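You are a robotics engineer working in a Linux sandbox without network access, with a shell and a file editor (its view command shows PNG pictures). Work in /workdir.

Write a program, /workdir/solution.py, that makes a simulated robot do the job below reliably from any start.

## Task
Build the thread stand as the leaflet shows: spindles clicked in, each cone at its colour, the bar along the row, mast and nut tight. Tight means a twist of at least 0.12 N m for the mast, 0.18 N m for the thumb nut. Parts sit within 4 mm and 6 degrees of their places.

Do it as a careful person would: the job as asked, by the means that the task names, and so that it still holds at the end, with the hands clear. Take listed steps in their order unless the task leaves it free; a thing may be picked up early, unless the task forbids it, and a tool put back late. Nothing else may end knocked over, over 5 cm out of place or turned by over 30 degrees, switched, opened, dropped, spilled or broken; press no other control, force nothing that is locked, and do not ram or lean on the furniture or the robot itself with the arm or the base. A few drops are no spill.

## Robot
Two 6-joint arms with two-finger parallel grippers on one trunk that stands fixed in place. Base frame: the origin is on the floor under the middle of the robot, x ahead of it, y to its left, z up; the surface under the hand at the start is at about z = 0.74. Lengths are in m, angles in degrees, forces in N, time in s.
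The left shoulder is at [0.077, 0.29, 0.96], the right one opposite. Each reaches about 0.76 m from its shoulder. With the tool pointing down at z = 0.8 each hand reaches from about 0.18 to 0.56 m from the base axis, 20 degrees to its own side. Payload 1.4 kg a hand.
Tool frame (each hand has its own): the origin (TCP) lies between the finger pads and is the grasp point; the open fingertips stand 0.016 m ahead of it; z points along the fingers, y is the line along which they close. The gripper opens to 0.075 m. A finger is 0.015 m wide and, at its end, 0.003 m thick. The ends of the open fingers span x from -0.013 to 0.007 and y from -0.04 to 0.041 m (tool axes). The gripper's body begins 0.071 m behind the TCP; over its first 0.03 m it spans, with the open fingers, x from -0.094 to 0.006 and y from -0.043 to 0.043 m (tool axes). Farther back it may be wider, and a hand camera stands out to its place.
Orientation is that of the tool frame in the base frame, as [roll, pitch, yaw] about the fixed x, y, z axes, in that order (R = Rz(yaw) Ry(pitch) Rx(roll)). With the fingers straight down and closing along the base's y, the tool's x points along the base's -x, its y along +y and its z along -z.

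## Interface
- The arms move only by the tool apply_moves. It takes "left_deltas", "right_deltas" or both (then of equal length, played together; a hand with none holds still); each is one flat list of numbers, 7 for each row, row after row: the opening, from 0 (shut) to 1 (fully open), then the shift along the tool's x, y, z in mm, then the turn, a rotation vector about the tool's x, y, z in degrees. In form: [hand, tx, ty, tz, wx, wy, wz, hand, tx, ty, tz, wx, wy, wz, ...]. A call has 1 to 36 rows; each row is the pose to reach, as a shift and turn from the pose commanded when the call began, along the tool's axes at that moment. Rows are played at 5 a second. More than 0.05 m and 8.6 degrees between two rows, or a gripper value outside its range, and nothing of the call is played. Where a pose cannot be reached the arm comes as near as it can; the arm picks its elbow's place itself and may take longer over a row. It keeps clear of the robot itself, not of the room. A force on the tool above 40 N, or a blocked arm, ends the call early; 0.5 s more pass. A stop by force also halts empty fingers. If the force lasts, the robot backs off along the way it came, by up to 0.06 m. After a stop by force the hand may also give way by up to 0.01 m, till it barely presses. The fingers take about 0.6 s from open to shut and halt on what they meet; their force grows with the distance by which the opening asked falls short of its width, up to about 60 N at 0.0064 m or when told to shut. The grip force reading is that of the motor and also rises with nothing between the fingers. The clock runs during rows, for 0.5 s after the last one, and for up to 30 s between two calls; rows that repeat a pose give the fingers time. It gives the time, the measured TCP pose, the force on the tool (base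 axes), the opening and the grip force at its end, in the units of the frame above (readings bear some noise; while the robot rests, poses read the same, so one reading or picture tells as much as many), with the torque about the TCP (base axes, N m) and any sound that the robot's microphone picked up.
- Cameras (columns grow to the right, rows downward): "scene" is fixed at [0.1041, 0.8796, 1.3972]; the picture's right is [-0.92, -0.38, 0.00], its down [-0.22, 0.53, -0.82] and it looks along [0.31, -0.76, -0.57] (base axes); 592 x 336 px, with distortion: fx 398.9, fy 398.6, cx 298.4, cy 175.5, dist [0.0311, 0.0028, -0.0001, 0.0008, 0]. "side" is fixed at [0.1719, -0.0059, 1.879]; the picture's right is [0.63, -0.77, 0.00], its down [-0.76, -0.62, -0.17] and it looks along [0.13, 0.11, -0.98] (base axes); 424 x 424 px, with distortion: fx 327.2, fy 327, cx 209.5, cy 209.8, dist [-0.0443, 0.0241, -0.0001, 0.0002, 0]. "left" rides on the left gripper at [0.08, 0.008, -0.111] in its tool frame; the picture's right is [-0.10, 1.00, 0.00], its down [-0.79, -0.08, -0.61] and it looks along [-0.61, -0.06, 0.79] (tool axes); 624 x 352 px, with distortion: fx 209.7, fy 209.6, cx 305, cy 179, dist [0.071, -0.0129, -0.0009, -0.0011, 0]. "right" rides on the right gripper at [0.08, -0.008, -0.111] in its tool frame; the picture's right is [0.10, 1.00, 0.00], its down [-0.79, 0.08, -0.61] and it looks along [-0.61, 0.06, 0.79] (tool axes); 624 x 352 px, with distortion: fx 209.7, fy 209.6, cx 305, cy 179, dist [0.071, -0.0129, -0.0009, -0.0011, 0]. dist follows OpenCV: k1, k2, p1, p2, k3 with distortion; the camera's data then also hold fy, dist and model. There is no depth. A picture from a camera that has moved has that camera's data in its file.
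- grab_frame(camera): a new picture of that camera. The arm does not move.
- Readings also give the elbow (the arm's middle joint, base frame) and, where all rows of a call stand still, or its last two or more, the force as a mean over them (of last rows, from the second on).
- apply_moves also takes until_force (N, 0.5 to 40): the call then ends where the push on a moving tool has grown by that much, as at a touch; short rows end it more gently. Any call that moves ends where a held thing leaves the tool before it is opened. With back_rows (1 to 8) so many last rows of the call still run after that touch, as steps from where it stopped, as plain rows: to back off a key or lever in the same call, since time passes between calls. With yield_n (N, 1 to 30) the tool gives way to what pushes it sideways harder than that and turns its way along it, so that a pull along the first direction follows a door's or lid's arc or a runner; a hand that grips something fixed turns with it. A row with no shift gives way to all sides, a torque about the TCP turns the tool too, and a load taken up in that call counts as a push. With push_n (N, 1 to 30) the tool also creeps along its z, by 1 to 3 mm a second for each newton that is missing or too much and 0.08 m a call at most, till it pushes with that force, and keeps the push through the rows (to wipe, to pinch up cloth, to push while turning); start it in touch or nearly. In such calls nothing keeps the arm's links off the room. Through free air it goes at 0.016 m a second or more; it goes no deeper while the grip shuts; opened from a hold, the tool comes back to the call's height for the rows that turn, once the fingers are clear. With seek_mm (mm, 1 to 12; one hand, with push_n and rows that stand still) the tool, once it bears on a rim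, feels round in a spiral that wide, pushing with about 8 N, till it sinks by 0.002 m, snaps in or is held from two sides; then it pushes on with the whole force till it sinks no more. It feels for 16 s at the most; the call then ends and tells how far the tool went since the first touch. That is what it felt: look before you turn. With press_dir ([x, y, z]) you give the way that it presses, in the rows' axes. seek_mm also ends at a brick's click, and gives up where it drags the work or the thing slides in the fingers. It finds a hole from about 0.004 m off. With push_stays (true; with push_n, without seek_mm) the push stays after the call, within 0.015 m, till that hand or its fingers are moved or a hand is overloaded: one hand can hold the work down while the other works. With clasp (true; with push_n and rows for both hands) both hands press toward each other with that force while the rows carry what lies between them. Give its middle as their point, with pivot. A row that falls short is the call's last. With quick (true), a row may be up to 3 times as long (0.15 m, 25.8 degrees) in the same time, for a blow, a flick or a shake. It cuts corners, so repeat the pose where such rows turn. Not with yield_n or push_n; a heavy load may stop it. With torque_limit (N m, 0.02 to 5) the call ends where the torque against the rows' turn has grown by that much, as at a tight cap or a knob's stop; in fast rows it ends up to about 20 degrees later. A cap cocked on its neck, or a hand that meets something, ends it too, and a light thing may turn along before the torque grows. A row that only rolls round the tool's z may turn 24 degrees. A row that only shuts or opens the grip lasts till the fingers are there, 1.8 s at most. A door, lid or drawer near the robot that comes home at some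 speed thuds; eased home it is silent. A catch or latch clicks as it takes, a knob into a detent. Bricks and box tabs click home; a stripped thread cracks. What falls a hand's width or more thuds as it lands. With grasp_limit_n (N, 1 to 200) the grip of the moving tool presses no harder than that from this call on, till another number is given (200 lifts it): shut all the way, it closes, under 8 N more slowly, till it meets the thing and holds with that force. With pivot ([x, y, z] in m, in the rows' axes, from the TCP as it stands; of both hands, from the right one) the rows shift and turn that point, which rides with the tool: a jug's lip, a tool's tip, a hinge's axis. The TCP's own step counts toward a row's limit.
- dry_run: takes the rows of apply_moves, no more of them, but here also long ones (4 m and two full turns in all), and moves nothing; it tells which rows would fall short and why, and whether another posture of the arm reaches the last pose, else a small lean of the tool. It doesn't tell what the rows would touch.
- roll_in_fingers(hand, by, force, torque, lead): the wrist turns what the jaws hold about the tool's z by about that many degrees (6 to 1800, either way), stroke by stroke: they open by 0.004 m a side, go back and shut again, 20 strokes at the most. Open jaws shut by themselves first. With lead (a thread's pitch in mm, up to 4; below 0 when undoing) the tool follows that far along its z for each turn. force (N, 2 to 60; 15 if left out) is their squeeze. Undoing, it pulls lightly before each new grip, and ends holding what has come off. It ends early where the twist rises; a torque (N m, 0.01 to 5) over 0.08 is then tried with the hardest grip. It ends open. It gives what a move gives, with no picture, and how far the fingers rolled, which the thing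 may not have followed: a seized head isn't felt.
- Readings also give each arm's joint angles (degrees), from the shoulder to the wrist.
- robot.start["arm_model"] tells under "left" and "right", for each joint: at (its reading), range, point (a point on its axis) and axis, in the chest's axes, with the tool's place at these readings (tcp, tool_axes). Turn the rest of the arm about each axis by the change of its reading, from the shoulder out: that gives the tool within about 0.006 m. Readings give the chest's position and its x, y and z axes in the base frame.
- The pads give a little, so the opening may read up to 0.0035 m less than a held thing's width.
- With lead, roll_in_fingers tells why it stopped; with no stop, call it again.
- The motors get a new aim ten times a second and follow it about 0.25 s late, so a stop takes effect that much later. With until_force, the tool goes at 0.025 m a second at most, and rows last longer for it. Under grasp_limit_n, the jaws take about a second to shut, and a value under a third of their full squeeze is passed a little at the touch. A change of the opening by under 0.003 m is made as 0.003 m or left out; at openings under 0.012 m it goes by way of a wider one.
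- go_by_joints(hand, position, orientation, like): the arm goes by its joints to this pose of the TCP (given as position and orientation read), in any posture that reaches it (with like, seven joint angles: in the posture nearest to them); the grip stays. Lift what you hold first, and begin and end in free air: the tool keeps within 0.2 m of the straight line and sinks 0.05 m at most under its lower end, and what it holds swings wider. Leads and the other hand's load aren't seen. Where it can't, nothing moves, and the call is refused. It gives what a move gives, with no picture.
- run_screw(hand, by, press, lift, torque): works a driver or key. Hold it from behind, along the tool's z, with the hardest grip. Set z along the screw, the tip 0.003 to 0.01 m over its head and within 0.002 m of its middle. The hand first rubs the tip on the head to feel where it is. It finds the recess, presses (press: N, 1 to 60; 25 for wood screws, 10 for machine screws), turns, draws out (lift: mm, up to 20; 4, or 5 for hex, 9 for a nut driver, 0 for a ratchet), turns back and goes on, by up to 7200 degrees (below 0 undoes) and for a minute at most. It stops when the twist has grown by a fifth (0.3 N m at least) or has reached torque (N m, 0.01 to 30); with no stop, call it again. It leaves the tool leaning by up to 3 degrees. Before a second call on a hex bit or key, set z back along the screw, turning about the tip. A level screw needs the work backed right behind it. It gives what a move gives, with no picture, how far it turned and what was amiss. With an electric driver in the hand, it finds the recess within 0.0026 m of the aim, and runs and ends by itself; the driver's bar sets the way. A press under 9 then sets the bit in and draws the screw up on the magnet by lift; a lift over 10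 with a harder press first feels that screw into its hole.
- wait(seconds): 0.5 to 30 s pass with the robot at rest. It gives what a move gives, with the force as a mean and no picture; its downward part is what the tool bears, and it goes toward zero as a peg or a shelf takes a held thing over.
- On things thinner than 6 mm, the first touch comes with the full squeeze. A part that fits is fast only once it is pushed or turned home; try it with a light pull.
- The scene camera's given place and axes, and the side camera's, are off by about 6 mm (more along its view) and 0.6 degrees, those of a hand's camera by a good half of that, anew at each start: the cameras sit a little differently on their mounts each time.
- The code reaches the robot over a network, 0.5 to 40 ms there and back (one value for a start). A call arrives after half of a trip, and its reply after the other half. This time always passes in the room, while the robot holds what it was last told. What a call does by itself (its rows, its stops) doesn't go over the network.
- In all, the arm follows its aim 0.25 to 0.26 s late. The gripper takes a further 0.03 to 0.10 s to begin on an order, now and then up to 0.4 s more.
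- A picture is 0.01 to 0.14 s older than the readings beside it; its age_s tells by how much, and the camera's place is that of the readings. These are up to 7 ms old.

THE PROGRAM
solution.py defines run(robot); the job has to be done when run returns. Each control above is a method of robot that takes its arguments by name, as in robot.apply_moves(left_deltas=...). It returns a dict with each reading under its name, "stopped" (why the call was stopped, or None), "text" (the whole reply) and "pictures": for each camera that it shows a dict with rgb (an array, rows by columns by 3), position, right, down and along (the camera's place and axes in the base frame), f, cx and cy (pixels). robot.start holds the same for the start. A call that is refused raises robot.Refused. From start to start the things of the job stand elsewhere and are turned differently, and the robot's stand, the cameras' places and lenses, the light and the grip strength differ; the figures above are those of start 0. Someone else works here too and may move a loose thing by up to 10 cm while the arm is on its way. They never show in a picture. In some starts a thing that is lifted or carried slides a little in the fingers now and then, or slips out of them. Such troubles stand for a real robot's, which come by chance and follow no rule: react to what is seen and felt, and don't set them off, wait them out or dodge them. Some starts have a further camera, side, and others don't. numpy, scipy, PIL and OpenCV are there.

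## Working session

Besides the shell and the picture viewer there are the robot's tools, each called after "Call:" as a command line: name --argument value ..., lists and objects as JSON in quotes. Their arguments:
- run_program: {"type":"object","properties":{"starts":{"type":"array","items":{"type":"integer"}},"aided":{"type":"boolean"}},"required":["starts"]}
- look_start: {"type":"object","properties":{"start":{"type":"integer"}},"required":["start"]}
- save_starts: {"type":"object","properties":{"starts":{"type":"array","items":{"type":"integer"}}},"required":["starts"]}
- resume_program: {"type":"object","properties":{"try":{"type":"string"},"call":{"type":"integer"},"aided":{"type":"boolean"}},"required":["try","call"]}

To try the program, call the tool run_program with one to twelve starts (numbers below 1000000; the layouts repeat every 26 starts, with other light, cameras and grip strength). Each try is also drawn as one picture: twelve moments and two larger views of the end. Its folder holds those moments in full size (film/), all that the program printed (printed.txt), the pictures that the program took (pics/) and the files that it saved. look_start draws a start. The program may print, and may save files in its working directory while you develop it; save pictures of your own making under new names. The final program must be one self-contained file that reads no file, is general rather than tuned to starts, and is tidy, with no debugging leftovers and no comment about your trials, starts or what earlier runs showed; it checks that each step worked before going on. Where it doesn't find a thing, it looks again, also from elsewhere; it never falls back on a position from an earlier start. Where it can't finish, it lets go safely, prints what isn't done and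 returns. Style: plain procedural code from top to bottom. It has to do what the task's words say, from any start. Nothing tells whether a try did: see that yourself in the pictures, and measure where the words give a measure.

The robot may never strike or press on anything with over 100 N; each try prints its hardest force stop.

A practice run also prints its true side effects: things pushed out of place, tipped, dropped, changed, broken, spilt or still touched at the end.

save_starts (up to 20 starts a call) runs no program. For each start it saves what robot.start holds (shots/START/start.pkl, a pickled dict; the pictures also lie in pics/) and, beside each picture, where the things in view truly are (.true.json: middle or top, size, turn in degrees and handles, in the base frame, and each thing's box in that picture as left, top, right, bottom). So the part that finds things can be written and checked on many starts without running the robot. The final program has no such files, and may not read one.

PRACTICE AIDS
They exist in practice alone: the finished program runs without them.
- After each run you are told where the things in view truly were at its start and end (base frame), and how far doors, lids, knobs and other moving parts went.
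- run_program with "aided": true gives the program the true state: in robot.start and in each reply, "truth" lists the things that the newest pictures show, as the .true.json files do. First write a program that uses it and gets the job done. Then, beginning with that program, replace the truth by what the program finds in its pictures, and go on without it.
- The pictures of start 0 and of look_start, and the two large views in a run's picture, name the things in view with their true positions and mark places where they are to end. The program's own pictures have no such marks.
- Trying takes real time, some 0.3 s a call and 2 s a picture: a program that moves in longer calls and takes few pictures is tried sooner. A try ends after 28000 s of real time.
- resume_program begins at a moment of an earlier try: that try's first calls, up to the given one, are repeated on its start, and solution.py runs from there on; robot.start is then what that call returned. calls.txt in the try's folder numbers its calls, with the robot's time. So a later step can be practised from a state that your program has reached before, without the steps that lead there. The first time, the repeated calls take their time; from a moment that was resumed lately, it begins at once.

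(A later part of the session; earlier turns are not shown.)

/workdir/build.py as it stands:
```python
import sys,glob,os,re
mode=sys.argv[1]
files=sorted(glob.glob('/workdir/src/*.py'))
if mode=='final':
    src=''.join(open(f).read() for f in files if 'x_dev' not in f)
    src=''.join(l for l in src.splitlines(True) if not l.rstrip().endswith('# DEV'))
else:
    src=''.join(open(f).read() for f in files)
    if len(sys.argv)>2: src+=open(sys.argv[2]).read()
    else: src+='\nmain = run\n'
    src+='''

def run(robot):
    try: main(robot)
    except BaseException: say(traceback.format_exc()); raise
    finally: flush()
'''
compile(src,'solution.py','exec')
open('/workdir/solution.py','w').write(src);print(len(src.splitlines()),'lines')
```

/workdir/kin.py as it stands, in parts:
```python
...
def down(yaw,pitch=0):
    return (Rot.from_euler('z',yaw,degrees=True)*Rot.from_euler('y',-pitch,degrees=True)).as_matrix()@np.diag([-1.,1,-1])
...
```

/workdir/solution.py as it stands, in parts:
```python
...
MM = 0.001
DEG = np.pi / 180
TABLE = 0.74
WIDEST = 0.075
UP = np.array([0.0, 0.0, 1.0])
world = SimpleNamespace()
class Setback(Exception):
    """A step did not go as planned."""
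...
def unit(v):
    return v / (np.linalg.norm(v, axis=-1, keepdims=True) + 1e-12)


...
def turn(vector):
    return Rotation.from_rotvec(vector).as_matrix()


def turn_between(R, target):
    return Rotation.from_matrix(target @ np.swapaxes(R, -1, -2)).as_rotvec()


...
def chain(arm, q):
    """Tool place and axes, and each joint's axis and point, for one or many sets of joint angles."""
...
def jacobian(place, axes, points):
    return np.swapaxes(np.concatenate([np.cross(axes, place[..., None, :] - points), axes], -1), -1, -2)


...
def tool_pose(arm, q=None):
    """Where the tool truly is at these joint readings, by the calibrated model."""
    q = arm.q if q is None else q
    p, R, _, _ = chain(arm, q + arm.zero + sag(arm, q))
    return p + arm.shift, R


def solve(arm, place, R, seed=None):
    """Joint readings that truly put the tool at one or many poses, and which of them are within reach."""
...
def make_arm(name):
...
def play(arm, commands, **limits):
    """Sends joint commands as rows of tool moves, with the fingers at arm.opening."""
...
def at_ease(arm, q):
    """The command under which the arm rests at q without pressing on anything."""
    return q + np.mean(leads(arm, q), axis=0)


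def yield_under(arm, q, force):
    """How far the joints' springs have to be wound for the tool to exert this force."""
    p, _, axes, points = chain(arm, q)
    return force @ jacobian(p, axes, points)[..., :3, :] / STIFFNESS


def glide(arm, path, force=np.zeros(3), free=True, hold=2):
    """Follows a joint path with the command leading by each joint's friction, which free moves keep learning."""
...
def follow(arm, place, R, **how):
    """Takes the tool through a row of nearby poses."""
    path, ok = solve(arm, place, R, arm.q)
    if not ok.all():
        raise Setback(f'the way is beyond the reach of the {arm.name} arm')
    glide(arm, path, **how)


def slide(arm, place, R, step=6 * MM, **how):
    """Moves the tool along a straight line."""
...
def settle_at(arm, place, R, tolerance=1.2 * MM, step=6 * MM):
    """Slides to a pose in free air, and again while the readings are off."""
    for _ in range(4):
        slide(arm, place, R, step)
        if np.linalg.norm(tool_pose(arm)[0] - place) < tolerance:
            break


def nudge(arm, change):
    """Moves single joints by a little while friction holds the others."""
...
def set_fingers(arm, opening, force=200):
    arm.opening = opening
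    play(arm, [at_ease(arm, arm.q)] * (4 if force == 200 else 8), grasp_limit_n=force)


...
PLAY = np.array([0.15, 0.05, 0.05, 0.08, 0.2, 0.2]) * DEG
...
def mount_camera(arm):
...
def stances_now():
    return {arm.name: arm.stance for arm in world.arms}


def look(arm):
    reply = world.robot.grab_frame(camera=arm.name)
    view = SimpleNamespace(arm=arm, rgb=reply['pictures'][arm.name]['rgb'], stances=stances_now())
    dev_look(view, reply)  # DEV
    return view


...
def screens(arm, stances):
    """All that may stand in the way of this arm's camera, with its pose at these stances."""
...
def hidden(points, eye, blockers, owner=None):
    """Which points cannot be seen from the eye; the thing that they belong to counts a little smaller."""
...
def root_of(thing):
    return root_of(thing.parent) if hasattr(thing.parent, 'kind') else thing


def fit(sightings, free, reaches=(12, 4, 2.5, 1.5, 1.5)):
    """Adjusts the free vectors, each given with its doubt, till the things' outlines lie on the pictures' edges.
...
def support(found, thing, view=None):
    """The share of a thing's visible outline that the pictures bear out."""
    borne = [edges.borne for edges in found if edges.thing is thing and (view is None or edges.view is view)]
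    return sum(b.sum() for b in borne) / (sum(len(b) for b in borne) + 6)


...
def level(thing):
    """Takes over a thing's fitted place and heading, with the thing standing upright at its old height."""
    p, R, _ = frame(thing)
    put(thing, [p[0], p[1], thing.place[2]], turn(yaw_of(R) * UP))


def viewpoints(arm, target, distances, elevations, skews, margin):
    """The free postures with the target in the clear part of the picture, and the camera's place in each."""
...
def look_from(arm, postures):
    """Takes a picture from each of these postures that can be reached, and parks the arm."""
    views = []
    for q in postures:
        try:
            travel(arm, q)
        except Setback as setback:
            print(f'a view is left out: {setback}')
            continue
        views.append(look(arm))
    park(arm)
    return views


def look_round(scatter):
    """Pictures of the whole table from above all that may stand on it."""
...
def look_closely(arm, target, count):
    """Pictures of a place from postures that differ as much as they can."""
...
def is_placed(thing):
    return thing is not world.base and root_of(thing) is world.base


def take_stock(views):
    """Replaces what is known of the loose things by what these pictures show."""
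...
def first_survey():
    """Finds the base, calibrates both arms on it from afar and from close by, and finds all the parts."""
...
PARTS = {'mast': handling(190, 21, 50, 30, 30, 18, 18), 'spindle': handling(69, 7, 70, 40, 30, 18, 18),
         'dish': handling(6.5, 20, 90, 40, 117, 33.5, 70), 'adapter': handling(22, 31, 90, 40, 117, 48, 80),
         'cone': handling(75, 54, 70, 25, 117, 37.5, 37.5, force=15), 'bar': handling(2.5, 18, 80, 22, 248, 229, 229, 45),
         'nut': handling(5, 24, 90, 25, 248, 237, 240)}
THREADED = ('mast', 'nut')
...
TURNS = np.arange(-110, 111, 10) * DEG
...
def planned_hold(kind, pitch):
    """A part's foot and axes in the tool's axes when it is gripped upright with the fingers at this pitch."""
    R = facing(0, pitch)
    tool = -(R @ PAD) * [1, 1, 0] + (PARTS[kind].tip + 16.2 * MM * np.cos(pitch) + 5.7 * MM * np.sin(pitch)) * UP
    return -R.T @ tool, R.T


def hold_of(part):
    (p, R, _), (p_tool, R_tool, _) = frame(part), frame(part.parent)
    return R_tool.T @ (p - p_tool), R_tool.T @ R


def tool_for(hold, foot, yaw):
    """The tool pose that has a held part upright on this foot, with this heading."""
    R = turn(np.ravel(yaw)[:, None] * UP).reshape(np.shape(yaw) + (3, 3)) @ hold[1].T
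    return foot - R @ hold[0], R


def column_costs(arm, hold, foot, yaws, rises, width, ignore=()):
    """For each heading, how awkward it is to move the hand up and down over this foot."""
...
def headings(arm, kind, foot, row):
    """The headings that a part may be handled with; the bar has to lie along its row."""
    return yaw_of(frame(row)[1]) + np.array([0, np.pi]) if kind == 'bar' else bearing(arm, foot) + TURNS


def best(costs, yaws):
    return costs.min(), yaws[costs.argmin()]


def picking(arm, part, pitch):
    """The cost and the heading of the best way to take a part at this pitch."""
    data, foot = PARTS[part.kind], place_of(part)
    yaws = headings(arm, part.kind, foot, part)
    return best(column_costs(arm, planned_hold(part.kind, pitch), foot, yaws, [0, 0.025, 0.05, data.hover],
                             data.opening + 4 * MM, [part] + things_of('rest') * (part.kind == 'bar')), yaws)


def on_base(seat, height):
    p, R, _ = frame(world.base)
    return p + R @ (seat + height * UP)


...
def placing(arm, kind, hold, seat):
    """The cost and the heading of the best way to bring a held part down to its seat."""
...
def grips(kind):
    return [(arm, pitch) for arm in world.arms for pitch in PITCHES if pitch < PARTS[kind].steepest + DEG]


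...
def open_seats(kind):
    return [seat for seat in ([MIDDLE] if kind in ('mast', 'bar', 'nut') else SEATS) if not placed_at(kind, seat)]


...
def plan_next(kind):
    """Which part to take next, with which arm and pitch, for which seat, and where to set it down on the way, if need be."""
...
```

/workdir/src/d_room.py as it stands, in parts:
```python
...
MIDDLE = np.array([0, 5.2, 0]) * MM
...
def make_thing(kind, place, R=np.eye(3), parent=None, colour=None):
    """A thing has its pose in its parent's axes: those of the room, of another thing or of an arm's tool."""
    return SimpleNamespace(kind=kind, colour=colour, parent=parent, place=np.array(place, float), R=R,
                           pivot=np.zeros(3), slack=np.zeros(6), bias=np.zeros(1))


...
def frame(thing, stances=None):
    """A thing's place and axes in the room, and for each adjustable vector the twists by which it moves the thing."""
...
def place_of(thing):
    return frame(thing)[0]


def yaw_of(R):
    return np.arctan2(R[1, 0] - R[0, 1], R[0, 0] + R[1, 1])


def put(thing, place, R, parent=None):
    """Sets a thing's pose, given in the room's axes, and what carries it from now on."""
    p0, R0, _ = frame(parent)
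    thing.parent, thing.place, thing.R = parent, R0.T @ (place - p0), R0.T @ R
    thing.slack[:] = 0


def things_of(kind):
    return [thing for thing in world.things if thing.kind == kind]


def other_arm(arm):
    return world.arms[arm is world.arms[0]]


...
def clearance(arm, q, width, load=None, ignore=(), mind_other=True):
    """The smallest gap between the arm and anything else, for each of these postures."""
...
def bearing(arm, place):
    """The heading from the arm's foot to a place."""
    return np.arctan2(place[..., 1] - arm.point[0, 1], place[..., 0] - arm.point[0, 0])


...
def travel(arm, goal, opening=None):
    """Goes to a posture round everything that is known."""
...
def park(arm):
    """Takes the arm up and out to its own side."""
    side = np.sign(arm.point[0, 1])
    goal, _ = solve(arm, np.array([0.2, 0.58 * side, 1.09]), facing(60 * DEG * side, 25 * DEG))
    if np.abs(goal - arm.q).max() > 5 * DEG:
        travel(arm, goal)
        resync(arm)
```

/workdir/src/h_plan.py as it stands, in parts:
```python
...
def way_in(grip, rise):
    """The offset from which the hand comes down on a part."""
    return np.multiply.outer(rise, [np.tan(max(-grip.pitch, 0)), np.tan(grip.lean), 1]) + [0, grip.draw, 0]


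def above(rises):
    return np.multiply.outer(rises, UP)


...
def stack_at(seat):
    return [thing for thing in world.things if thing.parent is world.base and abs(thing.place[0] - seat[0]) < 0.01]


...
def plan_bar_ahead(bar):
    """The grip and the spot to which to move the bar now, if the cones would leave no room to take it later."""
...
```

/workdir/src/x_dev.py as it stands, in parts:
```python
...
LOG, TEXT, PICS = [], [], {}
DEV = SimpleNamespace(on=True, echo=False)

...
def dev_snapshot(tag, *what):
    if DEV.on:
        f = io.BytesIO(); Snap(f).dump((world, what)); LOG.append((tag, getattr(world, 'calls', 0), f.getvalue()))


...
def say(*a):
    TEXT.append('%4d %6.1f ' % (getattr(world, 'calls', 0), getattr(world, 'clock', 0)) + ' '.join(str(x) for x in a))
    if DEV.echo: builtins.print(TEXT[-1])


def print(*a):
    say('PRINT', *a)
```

```bash
cd /workdir; cat > src/i_steps.py <<'E'


# ---------------------------------------------------------------- taking and setting down

# Doubts about a pose, along and about the thing's own axes.
STANDING = np.array([8 * MM, 8 * MM, 3 * MM, 0.4 * DEG, 0.4 * DEG, 3 * DEG])
SEATED = np.array([0.5 * MM, 0.5 * MM, 0.5 * MM, 0.7 * DEG, 0.7 * DEG, 2 * DEG])
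SETTLING = np.array([0.7 * MM, 0.7 * MM, 5 * MM, 1.5 * DEG, 1.5 * DEG, 4 * DEG])
HELD = np.array([2 * MM, 0.4 * MM, 3 * MM, 0.6 * DEG, 2 * DEG, 0.7 * DEG])


def doubt_of(thing):
    if thing.parent is None:
        return STANDING
    if not hasattr(thing.parent, 'kind'):
        return HELD
    return SEATED if thing.home else SETTLING


def measure(arm, views, things, reach=9):
    """Fits things to pictures, with the arm where it is read now; returns how well the newest ones bear each out."""
    newest = [view for view in views if view.stances[arm.name] is arm.stance]
    sightings = [(view, [thing for thing in things if thing is not arm.load or view.stances[arm.name] is arm.stance])
                 for view in views]
    free = [(thing.slack, doubt_of(thing)) for thing in things] + [(thing.bias, 0.3) for thing in things]
    free += [(view.stances[view.arm.name].play, PLAY * (1 if view.arm is arm else 5)) for view in views
             if view.stances[view.arm.name] is not arm.stance]
    found = fit(sightings, free, (reach, 4, 2.5, 1.5, 1.5))
    say('   borne', ' '.join('%s %s' % (t.kind, '/'.join('%.2f' % support(found, t, v) for v in newest)) for t in things))  # DEV
    return [max(support(found, thing, view) for view in newest) for thing in things]


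def carriers_of(part):
    """What a part stands on, from the table up."""
    if part.parent is world.base:
        return [world.base] + [thing for thing in stack_at(part.place) if thing is not part]
    return [part.parent] if part.parent else []


def sight(arm, part, views, reach=9):
    """Adds a picture to the views and locates a standing part in them."""
    views.append(look(arm))
    if measure(arm, views[-3:], carriers_of(part) + [part], reach)[-1] < 0.3:
        raise Setback(f'the {part.kind} is not where it was')


def upright_foot(part):
    """Where a part's foot would be if it stood upright under the place that is gripped."""
    p, R, _ = frame(part)
    return p + (R[:, 2] - UP) * PARTS[part.kind].tip


def row_heading(kind, row, yaw):
    """A heading, turned into line with a row where the part has to lie along it."""
    return yaw + (yaw_of(frame(row)[1]) - yaw + np.pi / 2) % np.pi - np.pi / 2 if kind == 'bar' else yaw


def go_to(arm, place, R, opening=None):
    q, ok = solve(arm, place, R)
    if not ok:
        raise Setback(f'the place is beyond the reach of the {arm.name} arm')
    park(other_arm(arm))
    travel(arm, q, opening)


def reach_for(part, grip, yaw):
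    """Brings the open fingers round a part, correcting by sight on the way down."""
    arm, hold, views = grip.arm, planned_hold(part.kind, grip.pitch, grip.lean), []

    def goal(rise):
        return tool_for(hold, upright_foot(part), row_heading(part.kind, part, yaw), way_in(grip, rise))

    go_to(arm, *goal(PARTS[part.kind].hover), grip.opening)
    sight(arm, part, views, 18)
    say('  at hover', (tool_pose(arm)[0] - goal(PARTS[part.kind].hover)[0]) * 1000)  # DEV
    slide(arm, *goal(0.03))
    sight(arm, part, views)
    say('  at 30', (tool_pose(arm)[0] - goal(0.03)[0]) * 1000)  # DEV
    for _ in range(3):
        settle_at(arm, *goal(0.0), step=4 * MM)
        sight(arm, part, views)
        say('  at 0', (tool_pose(arm)[0] - goal(0.0)[0]) * 1000, root_of(part).slack[:3] * 1000)  # DEV
        if np.linalg.norm(tool_pose(arm)[0] - goal(0.0)[0]) < 1.8 * MM:
            break
    return views


def has_hold(arm, kind):
    return abs(arm.width + 0.7 * MM - PARTS[kind].width) < 4 * MM


def grasp(arm, kind):
    set_fingers(arm, 0, PARTS[kind].force)
    if not has_hold(arm, kind):
        set_fingers(arm, PARTS[kind].opening)
        raise Setback(f'the fingers did not close on the {kind}')


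def attach(part, arm):
    """From now on the part rides with the tool, lined up between the pads."""
    (p, R, _), (p_tool, R_tool, _) = frame(part), frame(arm)
    tip, across = PARTS[part.kind].tip, np.array([0.0, 1.0, 0.0])
    axis = unit(R_tool.T @ R[:, 2] * (1 - across))
    part.origin = make_thing(part.kind, p, R)
    part.parent, part.R = arm, np.array([np.cross(across, axis), across, axis]).T
    part.place = R_tool.T @ (p + R[:, 2] * tip - p_tool) * (1 - across) - axis * tip
    part.pivot, part.slack[:] = (tip + 5 * MM) * UP, 0
    arm.load = part


def take(part, grip):
    """Lifts a part and measures how it sits in the fingers."""
    arm, yaw = grip.arm, picking(part, grip)[1]
    say('TAKE', part.kind, part.colour, arm.name, 'pitch %.0f lean %.0f draw %.0f yaw %.0f' % (grip.pitch / DEG, grip.lean / DEG, grip.draw * 1000, yaw / DEG))  # DEV
    reach_for(part, grip, yaw)
    grasp(arm, part.kind)
    carriers = carriers_of(part)
    attach(part, arm)
    for thing in carriers:
        level(thing)
    p, R = tool_pose(arm)
    slide(arm, p + turn(yaw * UP) @ (way_in(grip, PARTS[part.kind].hover) - way_in(grip, 0.0)), R)
    if not has_hold(arm, part.kind) or measure(arm, [look(arm)], [part], 14)[0] < 0.3:
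        raise Setback(f'the {part.kind} did not come along')
    say('  held', arm.width, part.slack[:3] * 1000, part.slack[3:] / DEG)  # DEV


def let_go(part, place, R, parent=None):
    """Opens the fingers, and notes where the part is expected to be."""
    arm = part.parent
    set_fingers(arm, min(WIDEST, PARTS[part.kind].width + 14 * MM))
    put(part, place, R, parent)
    part.pivot, arm.load = np.zeros(3), None


def rise(arm, height):
    p, R = tool_pose(arm)
    slide(arm, p + height * UP, R)


def set_down(part, spot):
    """Sets the held part down on a spot, feeling for the ground."""
    arm, data, hold, foot = part.parent, PARTS[part.kind], hold_of(part), place_of(spot)
    say('SET DOWN', part.kind, foot * 1000)  # DEV
    yaws = headings(arm, part.kind, foot, spot)
    cost, yaw = best(column_costs(arm, hold, foot, yaws, above([0.003, 0.025, 0.05, data.hover]), data.width + 16 * MM), yaws)
    if np.isinf(cost):
        raise Setback(f'there is no room to set the {part.kind} down')
    go_to(arm, *tool_for(hold, foot + data.hover * UP, yaw))
    settle_at(arm, *tool_for(hold, foot + 0.018 * UP, yaw))
    slide(arm, *tool_for(hold, foot - 6 * MM * UP, yaw), step=2 * MM, free=False)
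    say('  down', (place_of(part) - foot) * 1000, arm.wrench)  # DEV
    let_go(part, foot, turn(yaw * UP))
    rise(arm, data.hover)


# ---------------------------------------------------------------- putting parts on their seats

GAP = 3.5 * MM
# Offsets along and across the heading that are tried till a part goes in.
SEARCH = np.array([(0, 0), (0, 0), (1.4, 0), (-1.4, 0), (0, 1.3), (0, -1.3), (2.8, 0), (-2.8, 0)]) * MM
STEERING = [1, 3, 4]
TIGHT = {'mast': 0.12, 'nut': 0.18}


def on_axis(seat, height):
    """The point at a height over the table on the axis of a seat, or of the rod that stands in it."""
    if not stack_at(seat):
        return on_base(seat, height)
    rod = next(thing for thing in stack_at(seat) if thing.kind in ('mast', 'spindle'))
    p, R, _ = frame(rod)
    return p + R[:, 2] * (height - rod.place[2])


def post_watcher(part, seat):
    """Takes the other hand to where its camera sees the seat from the side; returns the arms that can look."""
    arm, rim = part.parent, on_axis(seat, PARTS[part.kind].rim)
    watcher = other_arm(arm)
    q, eyes = viewpoints(watcher, rim, [0.2, 0.25, 0.32, 0.4], [15, 28, 42], [-30, 0, 30], 0.03)
    sights = eyes - rim
    merit = np.linalg.norm(np.cross(unit(sights), unit(place_of(arm.camera) - rim)), axis=1) ** 2 / np.linalg.norm(sights, axis=1)
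    merit *= np.abs(np.cross(unit(sights), frame(part)[1][:, 0])[:, 2]) + 0.5
    blockers = [blocker for blocker in screens(watcher, stances_now())
                if not any(blocker[0] is thing for thing in [part] + stack_at(seat))]
    points = rim + above([0.002, 0.012, 0.024])
    clear = [k for k in np.argsort(-merit)[:80] if not hidden(points, eyes[k], blockers).any()]
    for k in clear[:3]:
        try:
            travel(watcher, q[k], WIDEST)
            say('  watcher', sights[k] * 1000, 'merit %.1f' % merit[k], len(q))  # DEV
            return [arm, watcher]
        except Setback as setback:
            print(f'a view is left out: {setback}')
    return [arm]


def observe(part, seat, lookers, earlier):
    """Measures the held part and its seat; returns the way from the part's foot to the rim."""
    arm = part.parent
    views = [look(looker) for looker in lookers]
    borne = measure(arm, earlier + views, [world.base] + stack_at(seat) + [part], 9 if earlier else 16)
    if borne[-1] < 0.3 or not has_hold(arm, part.kind):
        raise Setback(f'the {part.kind} is not seen in the fingers')
    if max(borne[:-1]) < 0.3:
        raise Setback('the base is not where it was')
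    earlier += views[:1] * (not earlier)
    return on_axis(seat, PARTS[part.kind].rim) - place_of(part)


def foot_motions(part):
    """How the held part's foot moves with the shoulder and with the two wrist joints."""
    arm = part.parent
    _, _, axes, points = chain(arm, arm.q + arm.zero)
    return jacobian(place_of(part) - arm.shift, axes, points)[:3, STEERING]


def line_up(part, seat, yaw, offset, lookers, earlier):
    """Steers the part's foot to just over the rim, so that the shoulder alone can lower it in; returns the gap."""
    arm = part.parent
    for count in range(7):
        way = observe(part, seat, lookers, earlier) + turn(yaw * UP)[:, :2] @ offset
        motions = foot_motions(part)
        slope = motions[:, 0] / motions[2, 0]
        miss, gap = np.linalg.norm(way - slope * way[2]), -way[2]
        heading = row_heading(part.kind, world.base, yaw)
        askew = turn_between(frame(part)[1], turn(heading * UP))[:3 if part.kind == 'bar' else 2]
        say('  way', way * 1000, 'miss %.2f' % (miss * 1000), 'askew', askew / DEG, 'hold', part.slack[:3] * 1000, part.slack[3:] / DEG)  # DEV
        if gap > 0.012 or miss > 3.5 * MM or (np.linalg.norm(askew) > 1.6 * DEG and count < 3):
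            slide(arm, *tool_for(hold_of(part), place_of(part) + way + 8 * MM * slope, heading), step=4 * MM)
        elif miss > (0.45 + 0.1 * count) * MM * (4 if part.kind == 'cone' else 1) or gap < 1.5 * MM or gap > 7 * MM:
            change = np.zeros(6)
            change[STEERING] = np.linalg.solve(motions, way + GAP * slope)
            nudge(arm, change)
        else:
            return gap
    raise Setback(f'the {part.kind} cannot be lined up')


def insert(part, seat, yaw):
    """Gets the held part started in or on its seat."""
    arm, earlier = part.parent, []
    lookers = post_watcher(part, seat)
    for offset in SEARCH:
        gap = line_up(part, seat, yaw, offset, lookers, earlier)
        dip = np.zeros(6)
        dip[1] = -(gap + 5.5 * MM) / foot_motions(part)[2, 0]
        glide(arm, arm.q + np.linspace(0, 1, 7)[1:, None] * dip, free=False)
        way = observe(part, seat, lookers, earlier)
        say('  DIPPED', part.kind, offset * 1000, way * 1000, arm.wrench[:3])  # DEV
        if way[2] > 2 * MM and np.hypot(*way[:2]) < (8 if part.kind == 'cone' else 3) * MM:
            return park(other_arm(arm))
        glide(arm, arm.q - np.linspace(0, 1, 5)[1:, None] * dip)
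    raise Setback(f'the {part.kind} does not go in')


def lower(part, seat, yaw, height):
    """Lowers the part along its seat's axis in short stages, till it is at a height or is held up."""
    arm = part.parent
    now = PARTS[part.kind].rim + (place_of(part) - on_axis(seat, PARTS[part.kind].rim))[2]
    for stage in np.linspace(now, height, int(abs(now - height) / 0.03) + 2)[1:]:
        slide(arm, *tool_for(hold_of(part), on_axis(seat, stage), yaw), step=3 * MM, free=False)
        say('  lowered to %.1f' % (stage * 1000), (place_of(part) - on_axis(seat, stage)) * 1000, arm.wrench[:3])  # DEV
        if (place_of(part) - on_axis(seat, stage))[2] > 4 * MM:
            break


def lowest_release(part, seat, yaw):
    """How far down the hand has room to take a part that slides along a spindle."""
    arm, data = part.parent, PARTS[part.kind]
    heights = np.linspace(data.release, data.seat, 8)
    q, ok = solve(arm, *tool_for(hold_of(part), on_axis(seat, 0) + above(heights), yaw))
    ok &= clearance(arm, q, data.width + 16 * MM) > 3 * MM
    return heights[max(np.cumprod(ok).sum() - 1, 0)]


def press_in(arm):
    """Pushes a spindle down harder and harder till it clicks."""
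    q = arm.q
    for force in (12, 19, 26, 32, 38, 44):
        if 'snap' in world.heard or 'click' in world.heard:
            break
        play(arm, [at_ease(arm, q) + yield_under(arm, q, -force * UP)] * 4)
        say('  press', force, arm.wrench, world.heard)  # DEV
    glide(arm, np.linspace(arm.q, q, 4)[1:], free=False)
    return 'snap' in world.heard or 'click' in world.heard


def withstands_pull(part, seat):
    """Pulls lightly at the held part and looks whether it stays where it is."""
    arm = part.parent
    q, before = arm.q, observe(part, seat, [arm], [])
    p, R = tool_pose(arm)
    slide(arm, p + 9 * MM * UP, R, step=2 * MM, free=False)
    lifted = (before - observe(part, seat, [arm], []))[2]
    say('  pull lifted %.1f' % (lifted * 1000), (tool_pose(arm)[0] - p) * 1000, arm.wrench[:3], before * 1000)  # DEV
    if lifted < 3.5 * MM:
        glide(arm, np.linspace(arm.q, q, 4)[1:], free=False)
    return lifted < 3.5 * MM


def swing(arm, hold, foot, first, last, **how):
    """Takes the hand round a part's axis from one heading to another."""
    follow(arm, *tool_for(hold, foot, np.linspace(first, last, int(abs(last - first) / (6 * DEG)) + 2)[1:]), **how)


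def start_thread(part, yaw):
    """Turns the held part clockwise under a light push, as far as the hand has room; returns the last heading."""
    arm, hold, foot = part.parent, hold_of(part), place_of(part)
    yaws = yaw - np.arange(12) * 10 * DEG
    costs = column_costs(arm, hold, foot, yaws, above([0, 0.025]), PARTS[part.kind].opening)
    last = yaws[np.cumprod(np.isfinite(costs[1:])).sum()]
    swing(arm, hold, foot, yaw, last, force=-3 * UP, free=False)
    set_fingers(arm, 0)
    say('  first stroke %.0f' % ((yaw - last) / DEG), (place_of(part) - foot) * 1000, arm.wrench)  # DEV
    return last


def check_seated(arm, part):
    """Looks whether a part sits where it belongs, if need be from elsewhere; if not, it counts as lost."""
    for again in (False, True):
        views = look_closely(arm, place_of(part), 2) if again else []
        views.append(look(arm))
        borne = measure(arm, views, carriers_of(part) + [part], 12)[-1]
        say('  SEATED', part.kind, part.slack[:3] * 1000, part.slack[3:] / DEG)  # DEV
        level(world.base)
        if borne > 0.3 and np.abs(part.slack[:3]).max() < 3.5 * MM and np.abs(part.slack[3:]).max() < 5 * DEG:
            part.home, part.slack[2] = True, 0
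            return
        part.slack[:] = 0
    world.things = [thing for thing in world.things if thing is not part]
    raise Setback(f'the {part.kind} is not on its seat')


def leave_on_seat(part, seat, height):
    let_go(part, on_base(seat, height), frame(world.base)[1], world.base)


def assemble(part, seat):
    """Brings the held part to its seat and leaves it there."""
    arm, data = part.parent, PARTS[part.kind]
    level(world.base)
    cost, yaw = placing(arm, part.kind, hold_of(part), seat)
    say('ASSEMBLE', part.kind, seat[0], 'yaw %.0f cost %.1f' % (yaw / DEG, cost))  # DEV
    if np.isinf(cost):
        raise Setback(f'the {part.kind} cannot be brought to its seat in this hold')
    go_to(arm, *tool_for(hold_of(part), on_axis(seat, data.rim + data.approach), yaw))
    world.heard.clear()
    insert(part, seat, yaw)
    yaw = row_heading(part.kind, world.base, yaw)
    if part.kind == 'spindle':
        lower(part, seat, yaw, data.seat)
        if not (press_in(arm) or withstands_pull(part, seat)):
            raise Setback('the spindle does not click in')
    elif part.kind in THREADED:
        if part.kind == 'mast':
            lower(part, seat, yaw, data.seat + 1 * MM)
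        start_thread(part, yaw)
        if not withstands_pull(part, seat):
            raise Setback(f'the thread of the {part.kind} has not caught')
    else:
        lower(part, seat, yaw, lowest_release(part, seat, yaw) - 1.5 * MM)
    clear = on_axis(seat, data.rim + data.approach)[2] - place_of(part)[2]
    leave_on_seat(part, seat, data.seat)
    rise(arm, clear)
    if part.kind not in THREADED:
        check_seated(arm, part)


def plan_strokes(part):
    """The grip, and the first and last heading, of the longest easy strokes round a threaded part."""
    options = []
    for grip in grips(part.kind):
        yaws = bearing(grip.arm, place_of(part)) + TURNS
        costs = column_costs(grip.arm, planned_hold(part.kind, grip.pitch), on_base(MIDDLE, PARTS[part.kind].seat), yaws,
                             above([0.001, 0.02, 0.045]), grip.opening, [part])
        options += [(costs[first - span:first + 1].max() + grip.cost / 2 - 0.3 * span, grip, yaws[first], yaws[first - span])
                    for span in range(4, 15) for first in range(span, len(yaws))]
    cost, *plan = min(options, key=lambda option: option[0])
    if np.isinf(cost):
        raise Setback(f'there is no room to turn the {part.kind}')
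    return plan


def tighten(part):
    """Screws a part down stroke by stroke, till it has twice resisted the hardest grip."""
    level(world.base)
    grip, first, last = plan_strokes(part)
    arm, hold = grip.arm, planned_hold(part.kind, grip.pitch)
    say('TIGHTEN', part.kind, arm.name, 'pitch %.0f from %.0f to %.0f' % (grip.pitch / DEG, first / DEG, last / DEG))  # DEV
    views, resisted = reach_for(part, grip, first, 0.04), 0
    for _ in range(int(10 * 2 * np.pi / (first - last))):
        grasp(arm, part.kind)
        swing(arm, hold, upright_foot(part), first, last, free=False)
        twist = arm.wrench[5]
        say('  stroke', arm.wrench, arm.width, 'z %.1f' % (part.slack[2] * 1000), world.heard)  # DEV
        resisted = resisted + 1 if twist > TIGHT[part.kind] + 0.04 else 0
        set_fingers(arm, PARTS[part.kind].width + 16 * MM)
        if resisted == 2:
            rise(arm, 0.035)
            return check_seated(arm, part)
        swing(arm, hold, upright_foot(part), last, first)
        sight(arm, part, views)
        settle_at(arm, *tool_for(hold, upright_foot(part), first), tolerance=1.8 * MM)
    raise Setback(f'the {part.kind} does not get tight')
E
python3 - <<'E'
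p='/workdir/src/i_steps.py';s=open(p).read()
s=s.replace("def reach_for(part, grip, yaw):","def reach_for(part, grip, yaw, hover):").replace("goal(PARTS[part.kind].hover)","goal(hover)").replace("    reach_for(part, grip, yaw)\n","    reach_for(part, grip, yaw, PARTS[part.kind].hover)\n")
open(p,'w').write(s)
p='/workdir/src/d_room.py';s=open(p).read()
s=s.replace("pivot=np.zeros(3), slack=np.zeros(6), bias=np.zeros(1))","pivot=np.zeros(3), slack=np.zeros(6), bias=np.zeros(1), home=False)")
open(p,'w').write(s)
E
cat > src/j_run.py <<'E'


# ---------------------------------------------------------------- the job

ORDER = ['mast', 'spindle', 'dish', 'adapter', 'cone', 'bar', 'nut']
PATIENCE = 12


def back_off(arm):
    """Frees a hand after a setback and lifts it clear; a part that is still in the fingers stays there."""
    part = arm.load
    if part and not has_hold(arm, part.kind):
        world.things, arm.load = [thing for thing in world.things if thing is not part], None
    if not arm.load and arm.opening == 0:
        set_fingers(arm, min(WIDEST, arm.width + 14 * MM))
    for _ in range(7):
        if clearance(arm, arm.q[None], arm.width, arm.load, mind_other=False)[0] > 0.012:
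            break
        rise(arm, 0.02)


def recover(scatter):
    for arm in world.arms:
        try:
            back_off(arm)
        except Setback as setback:
            print(f'the {arm.name} hand stays where it is: {setback}')
    take_stock(look_round(scatter))


def advance(kind):
    """Does the next thing that the parts of a kind need."""
    part = world.arms[0].load or world.arms[1].load
    loose = [thing for thing in things_of(kind) if is_placed(thing) and not thing.home]
    if loose:
        return tighten(loose[0]) if kind in THREADED else check_seated(world.arms[0], loose[0])
    if not part:
        bar = things_of('bar') if kind == 'cone' and len(open_seats(kind)) == 4 else []
        relay = plan_bar_ahead(bar[0]) if bar else None
        part, grip, seat, spot = (bar[0], relay[0], MIDDLE, relay[1]) if relay else plan_next(kind)
        part.seat, part.spot, part.tries = seat, spot, 0
        take(part, grip)
    part.tries += 1
    if part.spot or part.tries > 2:
        set_down(part, part.spot or part.origin)
    else:
        assemble(part, part.seat)


def is_done(kind):
    return not open_seats(kind) and all(thing.home for thing in things_of(kind))


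def set_up(robot):
    world.robot, world.heard, world.random = robot, [], np.random.default_rng(0)
    world.arms = make_arm('left'), make_arm('right')
    world.trunk, world.things = make_thing('trunk', [0, 0, TABLE]), []
    for arm in world.arms:
        mount_camera(arm)


def run(robot):
    set_up(robot)
    first_survey()
    setbacks = 0
    for kind in ORDER:
        while not is_done(kind) and setbacks < PATIENCE:
            try:
                advance(kind)
            except Setback as setback:
                print(f'{kind}: {setback}')
                setbacks += 1
                if setbacks > DEV.patience: return  # DEV
                recover(1)
    for arm in world.arms:
        park(arm)
    missing = [kind for kind in ORDER if not is_done(kind)]
    print('not done: ' + ', '.join(missing) if missing else 'the thread stand is built')
E
sed -i 's/DEV = SimpleNamespace(on=True, echo=False)/DEV = SimpleNamespace(on=True, echo=False, patience=2)/' src/x_dev.py
cat > t_s.py <<'E'

def main(robot):
    set_up(robot); t = time.process_time(); first_survey(); say('cpu', time.process_time() - t); dev_snapshot('end')
E
python3 build.py dev t_s.py; python3 -m pyflakes solution.py 2>/dev/null | head
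```

```text
1854 lines
```

Call:
run_program --starts '[1,8,12,19]'

```text
start 1: the program ran to its end; ended at 184 s after 59 calls; force stops 0; side effects: none; picture: runs/041_start1/film.png
truly, at the start (base frame, m): thread stand base middle [0.42, 0.034, 0.755], turned -95.0 degrees; cone dish middle [0.612, -0.39, 0.747], turned -3.0 degrees; cone adapter middle [0.49, 0.332, 0.761], turned 42.0 degrees; yellow thread cone middle [0.413, 0.294, 0.796], turned -100.0 degrees; cone dish middle [0.452, -0.289, 0.747], turned 85.0 degrees; cone adapter middle [0.559, 0.234, 0.761], turned 79.0 degrees; orange thread cone middle [0.3, 0.273, 0.796], turned -170.0 degrees; cone dish middle [0.292, -0.207, 0.747], turned -73.0 degrees; cone adapter middle [0.571, 0.159, 0.761], turned -15.0 degrees; teal thread cone middle [0.453, 0.437, 0.796], turned -162.0 degrees; cone dish middle [0.296, -0.322, 0.747], turned -163.0 degrees; cone adapter middle [0.537, -0.014, 0.761], turned -90.0 degrees; purple thread cone middle [0.317, 0.444, 0.796], turned -152.0 degrees; thread guide bar middle [0.294, 0.025, 0.758], turned -78.0 degrees; spindle middle [0.545, -0.088, 0.799], turned -88.0 degrees; spindle middle [0.547, -0.133, 0.799], turned -88.0 degrees
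truly, at the end (base frame, m): thread stand base middle [0.42, 0.034, 0.755], turned -95.0 degrees; cone dish middle [0.612, -0.39, 0.747], turned -3.0 degrees; cone adapter middle [0.49, 0.332, 0.761], turned 42.0 degrees; yellow thread cone middle [0.413, 0.294, 0.796], turned -100.0 degrees; cone dish middle [0.452, -0.289, 0.747], turned 85.0 degrees; cone adapter middle [0.559, 0.234, 0.761], turned 79.0 degrees; orange thread cone middle [0.3, 0.273, 0.796], turned -170.0 degrees; cone dish middle [0.292, -0.207, 0.747], turned -73.0 degrees; cone adapter middle [0.571, 0.159, 0.761], turned -15.0 degrees; teal thread cone middle [0.453, 0.437, 0.796], turned -162.0 degrees; cone dish middle [0.296, -0.322, 0.747], turned -163.0 degrees; cone adapter middle [0.537, -0.014, 0.761], turned -90.0 degrees; purple thread cone middle [0.317, 0.444, 0.796], turned -152.0 degrees; thread guide bar middle [0.294, 0.025, 0.758], turned -78.0 degrees; spindle middle [0.545, -0.088, 0.799], turned -88.0 degrees; spindle middle [0.547, -0.133, 0.799], turned -88.0 degrees

start 8: the program ran to its end; ended at 181 s after 59 calls; force stops 0; side effects: none; picture: runs/041_start8/film.png
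truly, at the start (base frame, m): thread stand base middle [0.354, -0.039, 0.755], turned -95.0 degrees; cone dish middle [0.231, -0.25, 0.747], turned 9.0 degrees; cone adapter middle [0.486, 0.102, 0.761], turned -32.0 degrees; yellow thread cone middle [0.368, 0.233, 0.796], turned 61.0 degrees; cone dish middle [0.274, -0.443, 0.747], turned 176.0 degrees; cone adapter middle [0.282, 0.236, 0.761], turned 16.0 degrees; orange thread cone middle [0.194, 0.223, 0.796], turned 41.0 degrees; cone dish middle [0.431, -0.499, 0.747], turned 78.0 degrees; cone adapter middle [0.578, 0.14, 0.761], turned -154.0 degrees; teal thread cone middle [0.469, 0.42, 0.796], turned 129.0 degrees; cone dish middle [0.448, -0.355, 0.747], turned -173.0 degrees; cone adapter middle [0.353, 0.31, 0.761], turned 8.0 degrees; purple thread cone middle [0.219, 0.381, 0.796], turned -11.0 degrees; thread guide bar middle [0.219, -0.017, 0.758], turned -99.0 degrees; spindle middle [0.503, -0.095, 0.799], turned -100.0 degrees; spindle middle [0.495, -0.139, 0.799], turned -100.0 degrees
truly, at the end (base frame, m): thread stand base middle [0.354, -0.039, 0.755], turned -95.0 degrees; cone dish middle [0.231, -0.25, 0.747], turned 9.0 degrees; cone adapter middle [0.486, 0.102, 0.761], turned -32.0 degrees; yellow thread cone middle [0.368, 0.233, 0.796], turned 61.0 degrees; cone dish middle [0.274, -0.443, 0.747], turned 176.0 degrees; cone adapter middle [0.282, 0.236, 0.761], turned 16.0 degrees; orange thread cone middle [0.194, 0.223, 0.796], turned 41.0 degrees; cone dish middle [0.431, -0.499, 0.747], turned 78.0 degrees; cone adapter middle [0.578, 0.14, 0.761], turned -154.0 degrees; teal thread cone middle [0.469, 0.42, 0.796], turned 129.0 degrees; cone dish middle [0.448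, -0.355, 0.747], turned -173.0 degrees; cone adapter middle [0.353, 0.31, 0.761], turned 8.0 degrees; purple thread cone middle [0.219, 0.381, 0.796], turned -11.0 degrees; thread guide bar middle [0.219, -0.017, 0.758], turned -99.0 degrees; spindle middle [0.503, -0.095, 0.799], turned -100.0 degrees; spindle middle [0.495, -0.139, 0.799], turned -100.0 degrees

start 12: the program ran to its end; ended at 179 s after 58 calls; force stops 0; side effects: none; picture: runs/041_start12/film.png
truly, at the start (base frame, m): thread stand base middle [0.345, -0.034, 0.755], turned -89.0 degrees; cone dish middle [0.189, -0.278, 0.747], turned -27.0 degrees; cone adapter middle [0.452, 0.155, 0.761], turned -1.0 degrees; yellow thread cone middle [0.426, 0.233, 0.796], turned 171.0 degrees; cone dish middle [0.369, -0.462, 0.747], turned -168.0 degrees; cone adapter middle [0.54, 0.137, 0.761], turned 175.0 degrees; orange thread cone middle [0.244, 0.239, 0.796], turned -178.0 degrees; cone dish middle [0.261, -0.447, 0.747], turned -62.0 degrees; cone adapter middle [0.464, 0.096, 0.761], turned 138.0 degrees; teal thread cone middle [0.478, 0.354, 0.796], turned -56.0 degrees; cone dish middle [0.452, -0.37, 0.747], turned -83.0 degrees; cone adapter middle [0.453, -0.005, 0.761], turned 132.0 degrees; purple thread cone middle [0.333, 0.333, 0.796], turned -137.0 degrees; thread guide bar middle [0.209, -0.021, 0.758], turned -96.0 degrees; spindle middle [0.491, -0.11, 0.799], turned -86.0 degrees; spindle middle [0.494, -0.155, 0.799], turned -86.0 degrees
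truly, at the end (base frame, m): thread stand base middle [0.345, -0.034, 0.755], turned -89.0 degrees; cone dish middle [0.189, -0.278, 0.747], turned -27.0 degrees; cone adapter middle [0.452, 0.155, 0.761], turned -1.0 degrees; yellow thread cone middle [0.426, 0.233, 0.796], turned 171.0 degrees; cone dish middle [0.369, -0.462, 0.747], turned -168.0 degrees; cone adapter middle [0.54, 0.137, 0.761], turned 175.0 degrees; orange thread cone middle [0.244, 0.239, 0.796], turned -178.0 degrees; cone dish middle [0.261, -0.447, 0.747], turned -62.0 degrees; cone adapter middle [0.464, 0.096, 0.761], turned 138.0 degrees; teal thread cone middle [0.478, 0.354, 0.796], turned -56.0 degrees; cone dish middle [0.452, -0.37, 0.747], turned -83.0 degrees; cone adapter middle [0.453, -0.005, 0.761], turned 132.0 degrees; purple thread cone middle [0.333, 0.333, 0.796], turned -137.0 degrees; thread guide bar middle [0.209, -0.021, 0.758], turned -96.0 degrees; spindle middle [0.491, -0.11, 0.799], turned -86.0 degrees; spindle middle [0.494, -0.155, 0.799], turned -86.0 degrees

start 19: the program ran to its end; ended at 180 s after 59 calls; force stops 0; side effects: none; picture: runs/041_start19/film.png
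truly, at the start (base frame, m): thread stand base middle [0.325, 0.146, 0.755], turned -90.0 degrees; cone dish middle [0.209, -0.323, 0.747], turned -9.0 degrees; cone adapter middle [0.531, 0.173, 0.761], turned -139.0 degrees; yellow thread cone middle [0.365, 0.396, 0.796], turned -71.0 degrees; cone dish middle [0.359, -0.243, 0.747], turned 96.0 degrees; cone adapter middle [0.487, 0.442, 0.761], turned 127.0 degrees; orange thread cone middle [0.217, 0.468, 0.796], turned 78.0 degrees; cone dish middle [0.512, -0.217, 0.747], turned -102.0 degrees; cone adapter middle [0.478, 0.312, 0.761], turned -145.0 degrees; teal thread cone middle [0.364, 0.548, 0.796], turned -168.0 degrees; cone dish middle [0.434, -0.048, 0.747], turned -99.0 degrees; cone adapter middle [0.468, 0.153, 0.761], turned -8.0 degrees; purple thread cone middle [0.263, 0.587, 0.796], turned 119.0 degrees; thread guide bar middle [0.211, 0.084, 0.758], turned -82.0 degrees; spindle middle [0.531, 0.047, 0.799], turned -93.0 degrees; spindle middle [0.529, 0.002, 0.799], turned -93.0 degrees
truly, at the end (base frame, m): thread stand base middle [0.325, 0.146, 0.755], turned -90.0 degrees; cone dish middle [0.209, -0.323, 0.747], turned -9.0 degrees; cone adapter middle [0.531, 0.173, 0.761], turned -139.0 degrees; yellow thread cone middle [0.365, 0.396, 0.796], turned -71.0 degrees; cone dish middle [0.359, -0.243, 0.747], turned 96.0 degrees; cone adapter middle [0.487, 0.442, 0.761], turned 127.0 degrees; orange thread cone middle [0.217, 0.468, 0.796], turned 78.0 degrees; cone dish middle [0.512, -0.217, 0.747], turned -102.0 degrees; cone adapter middle [0.478, 0.312, 0.761], turned -145.0 degrees; teal thread cone middle [0.364, 0.548, 0.796], turned -168.0 degrees; cone dish middle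 [0.434, -0.048, 0.747], turned -99.0 degrees; cone adapter middle [0.468, 0.153, 0.761], turned -8.0 degrees; purple thread cone middle [0.263, 0.587, 0.796], turned 119.0 degrees; thread guide bar middle [0.211, 0.084, 0.758], turned -82.0 degrees; spindle middle [0.531, 0.047, 0.799], turned -93.0 degrees; spindle middle [0.529, 0.002, 0.799], turned -93.0 degrees
```

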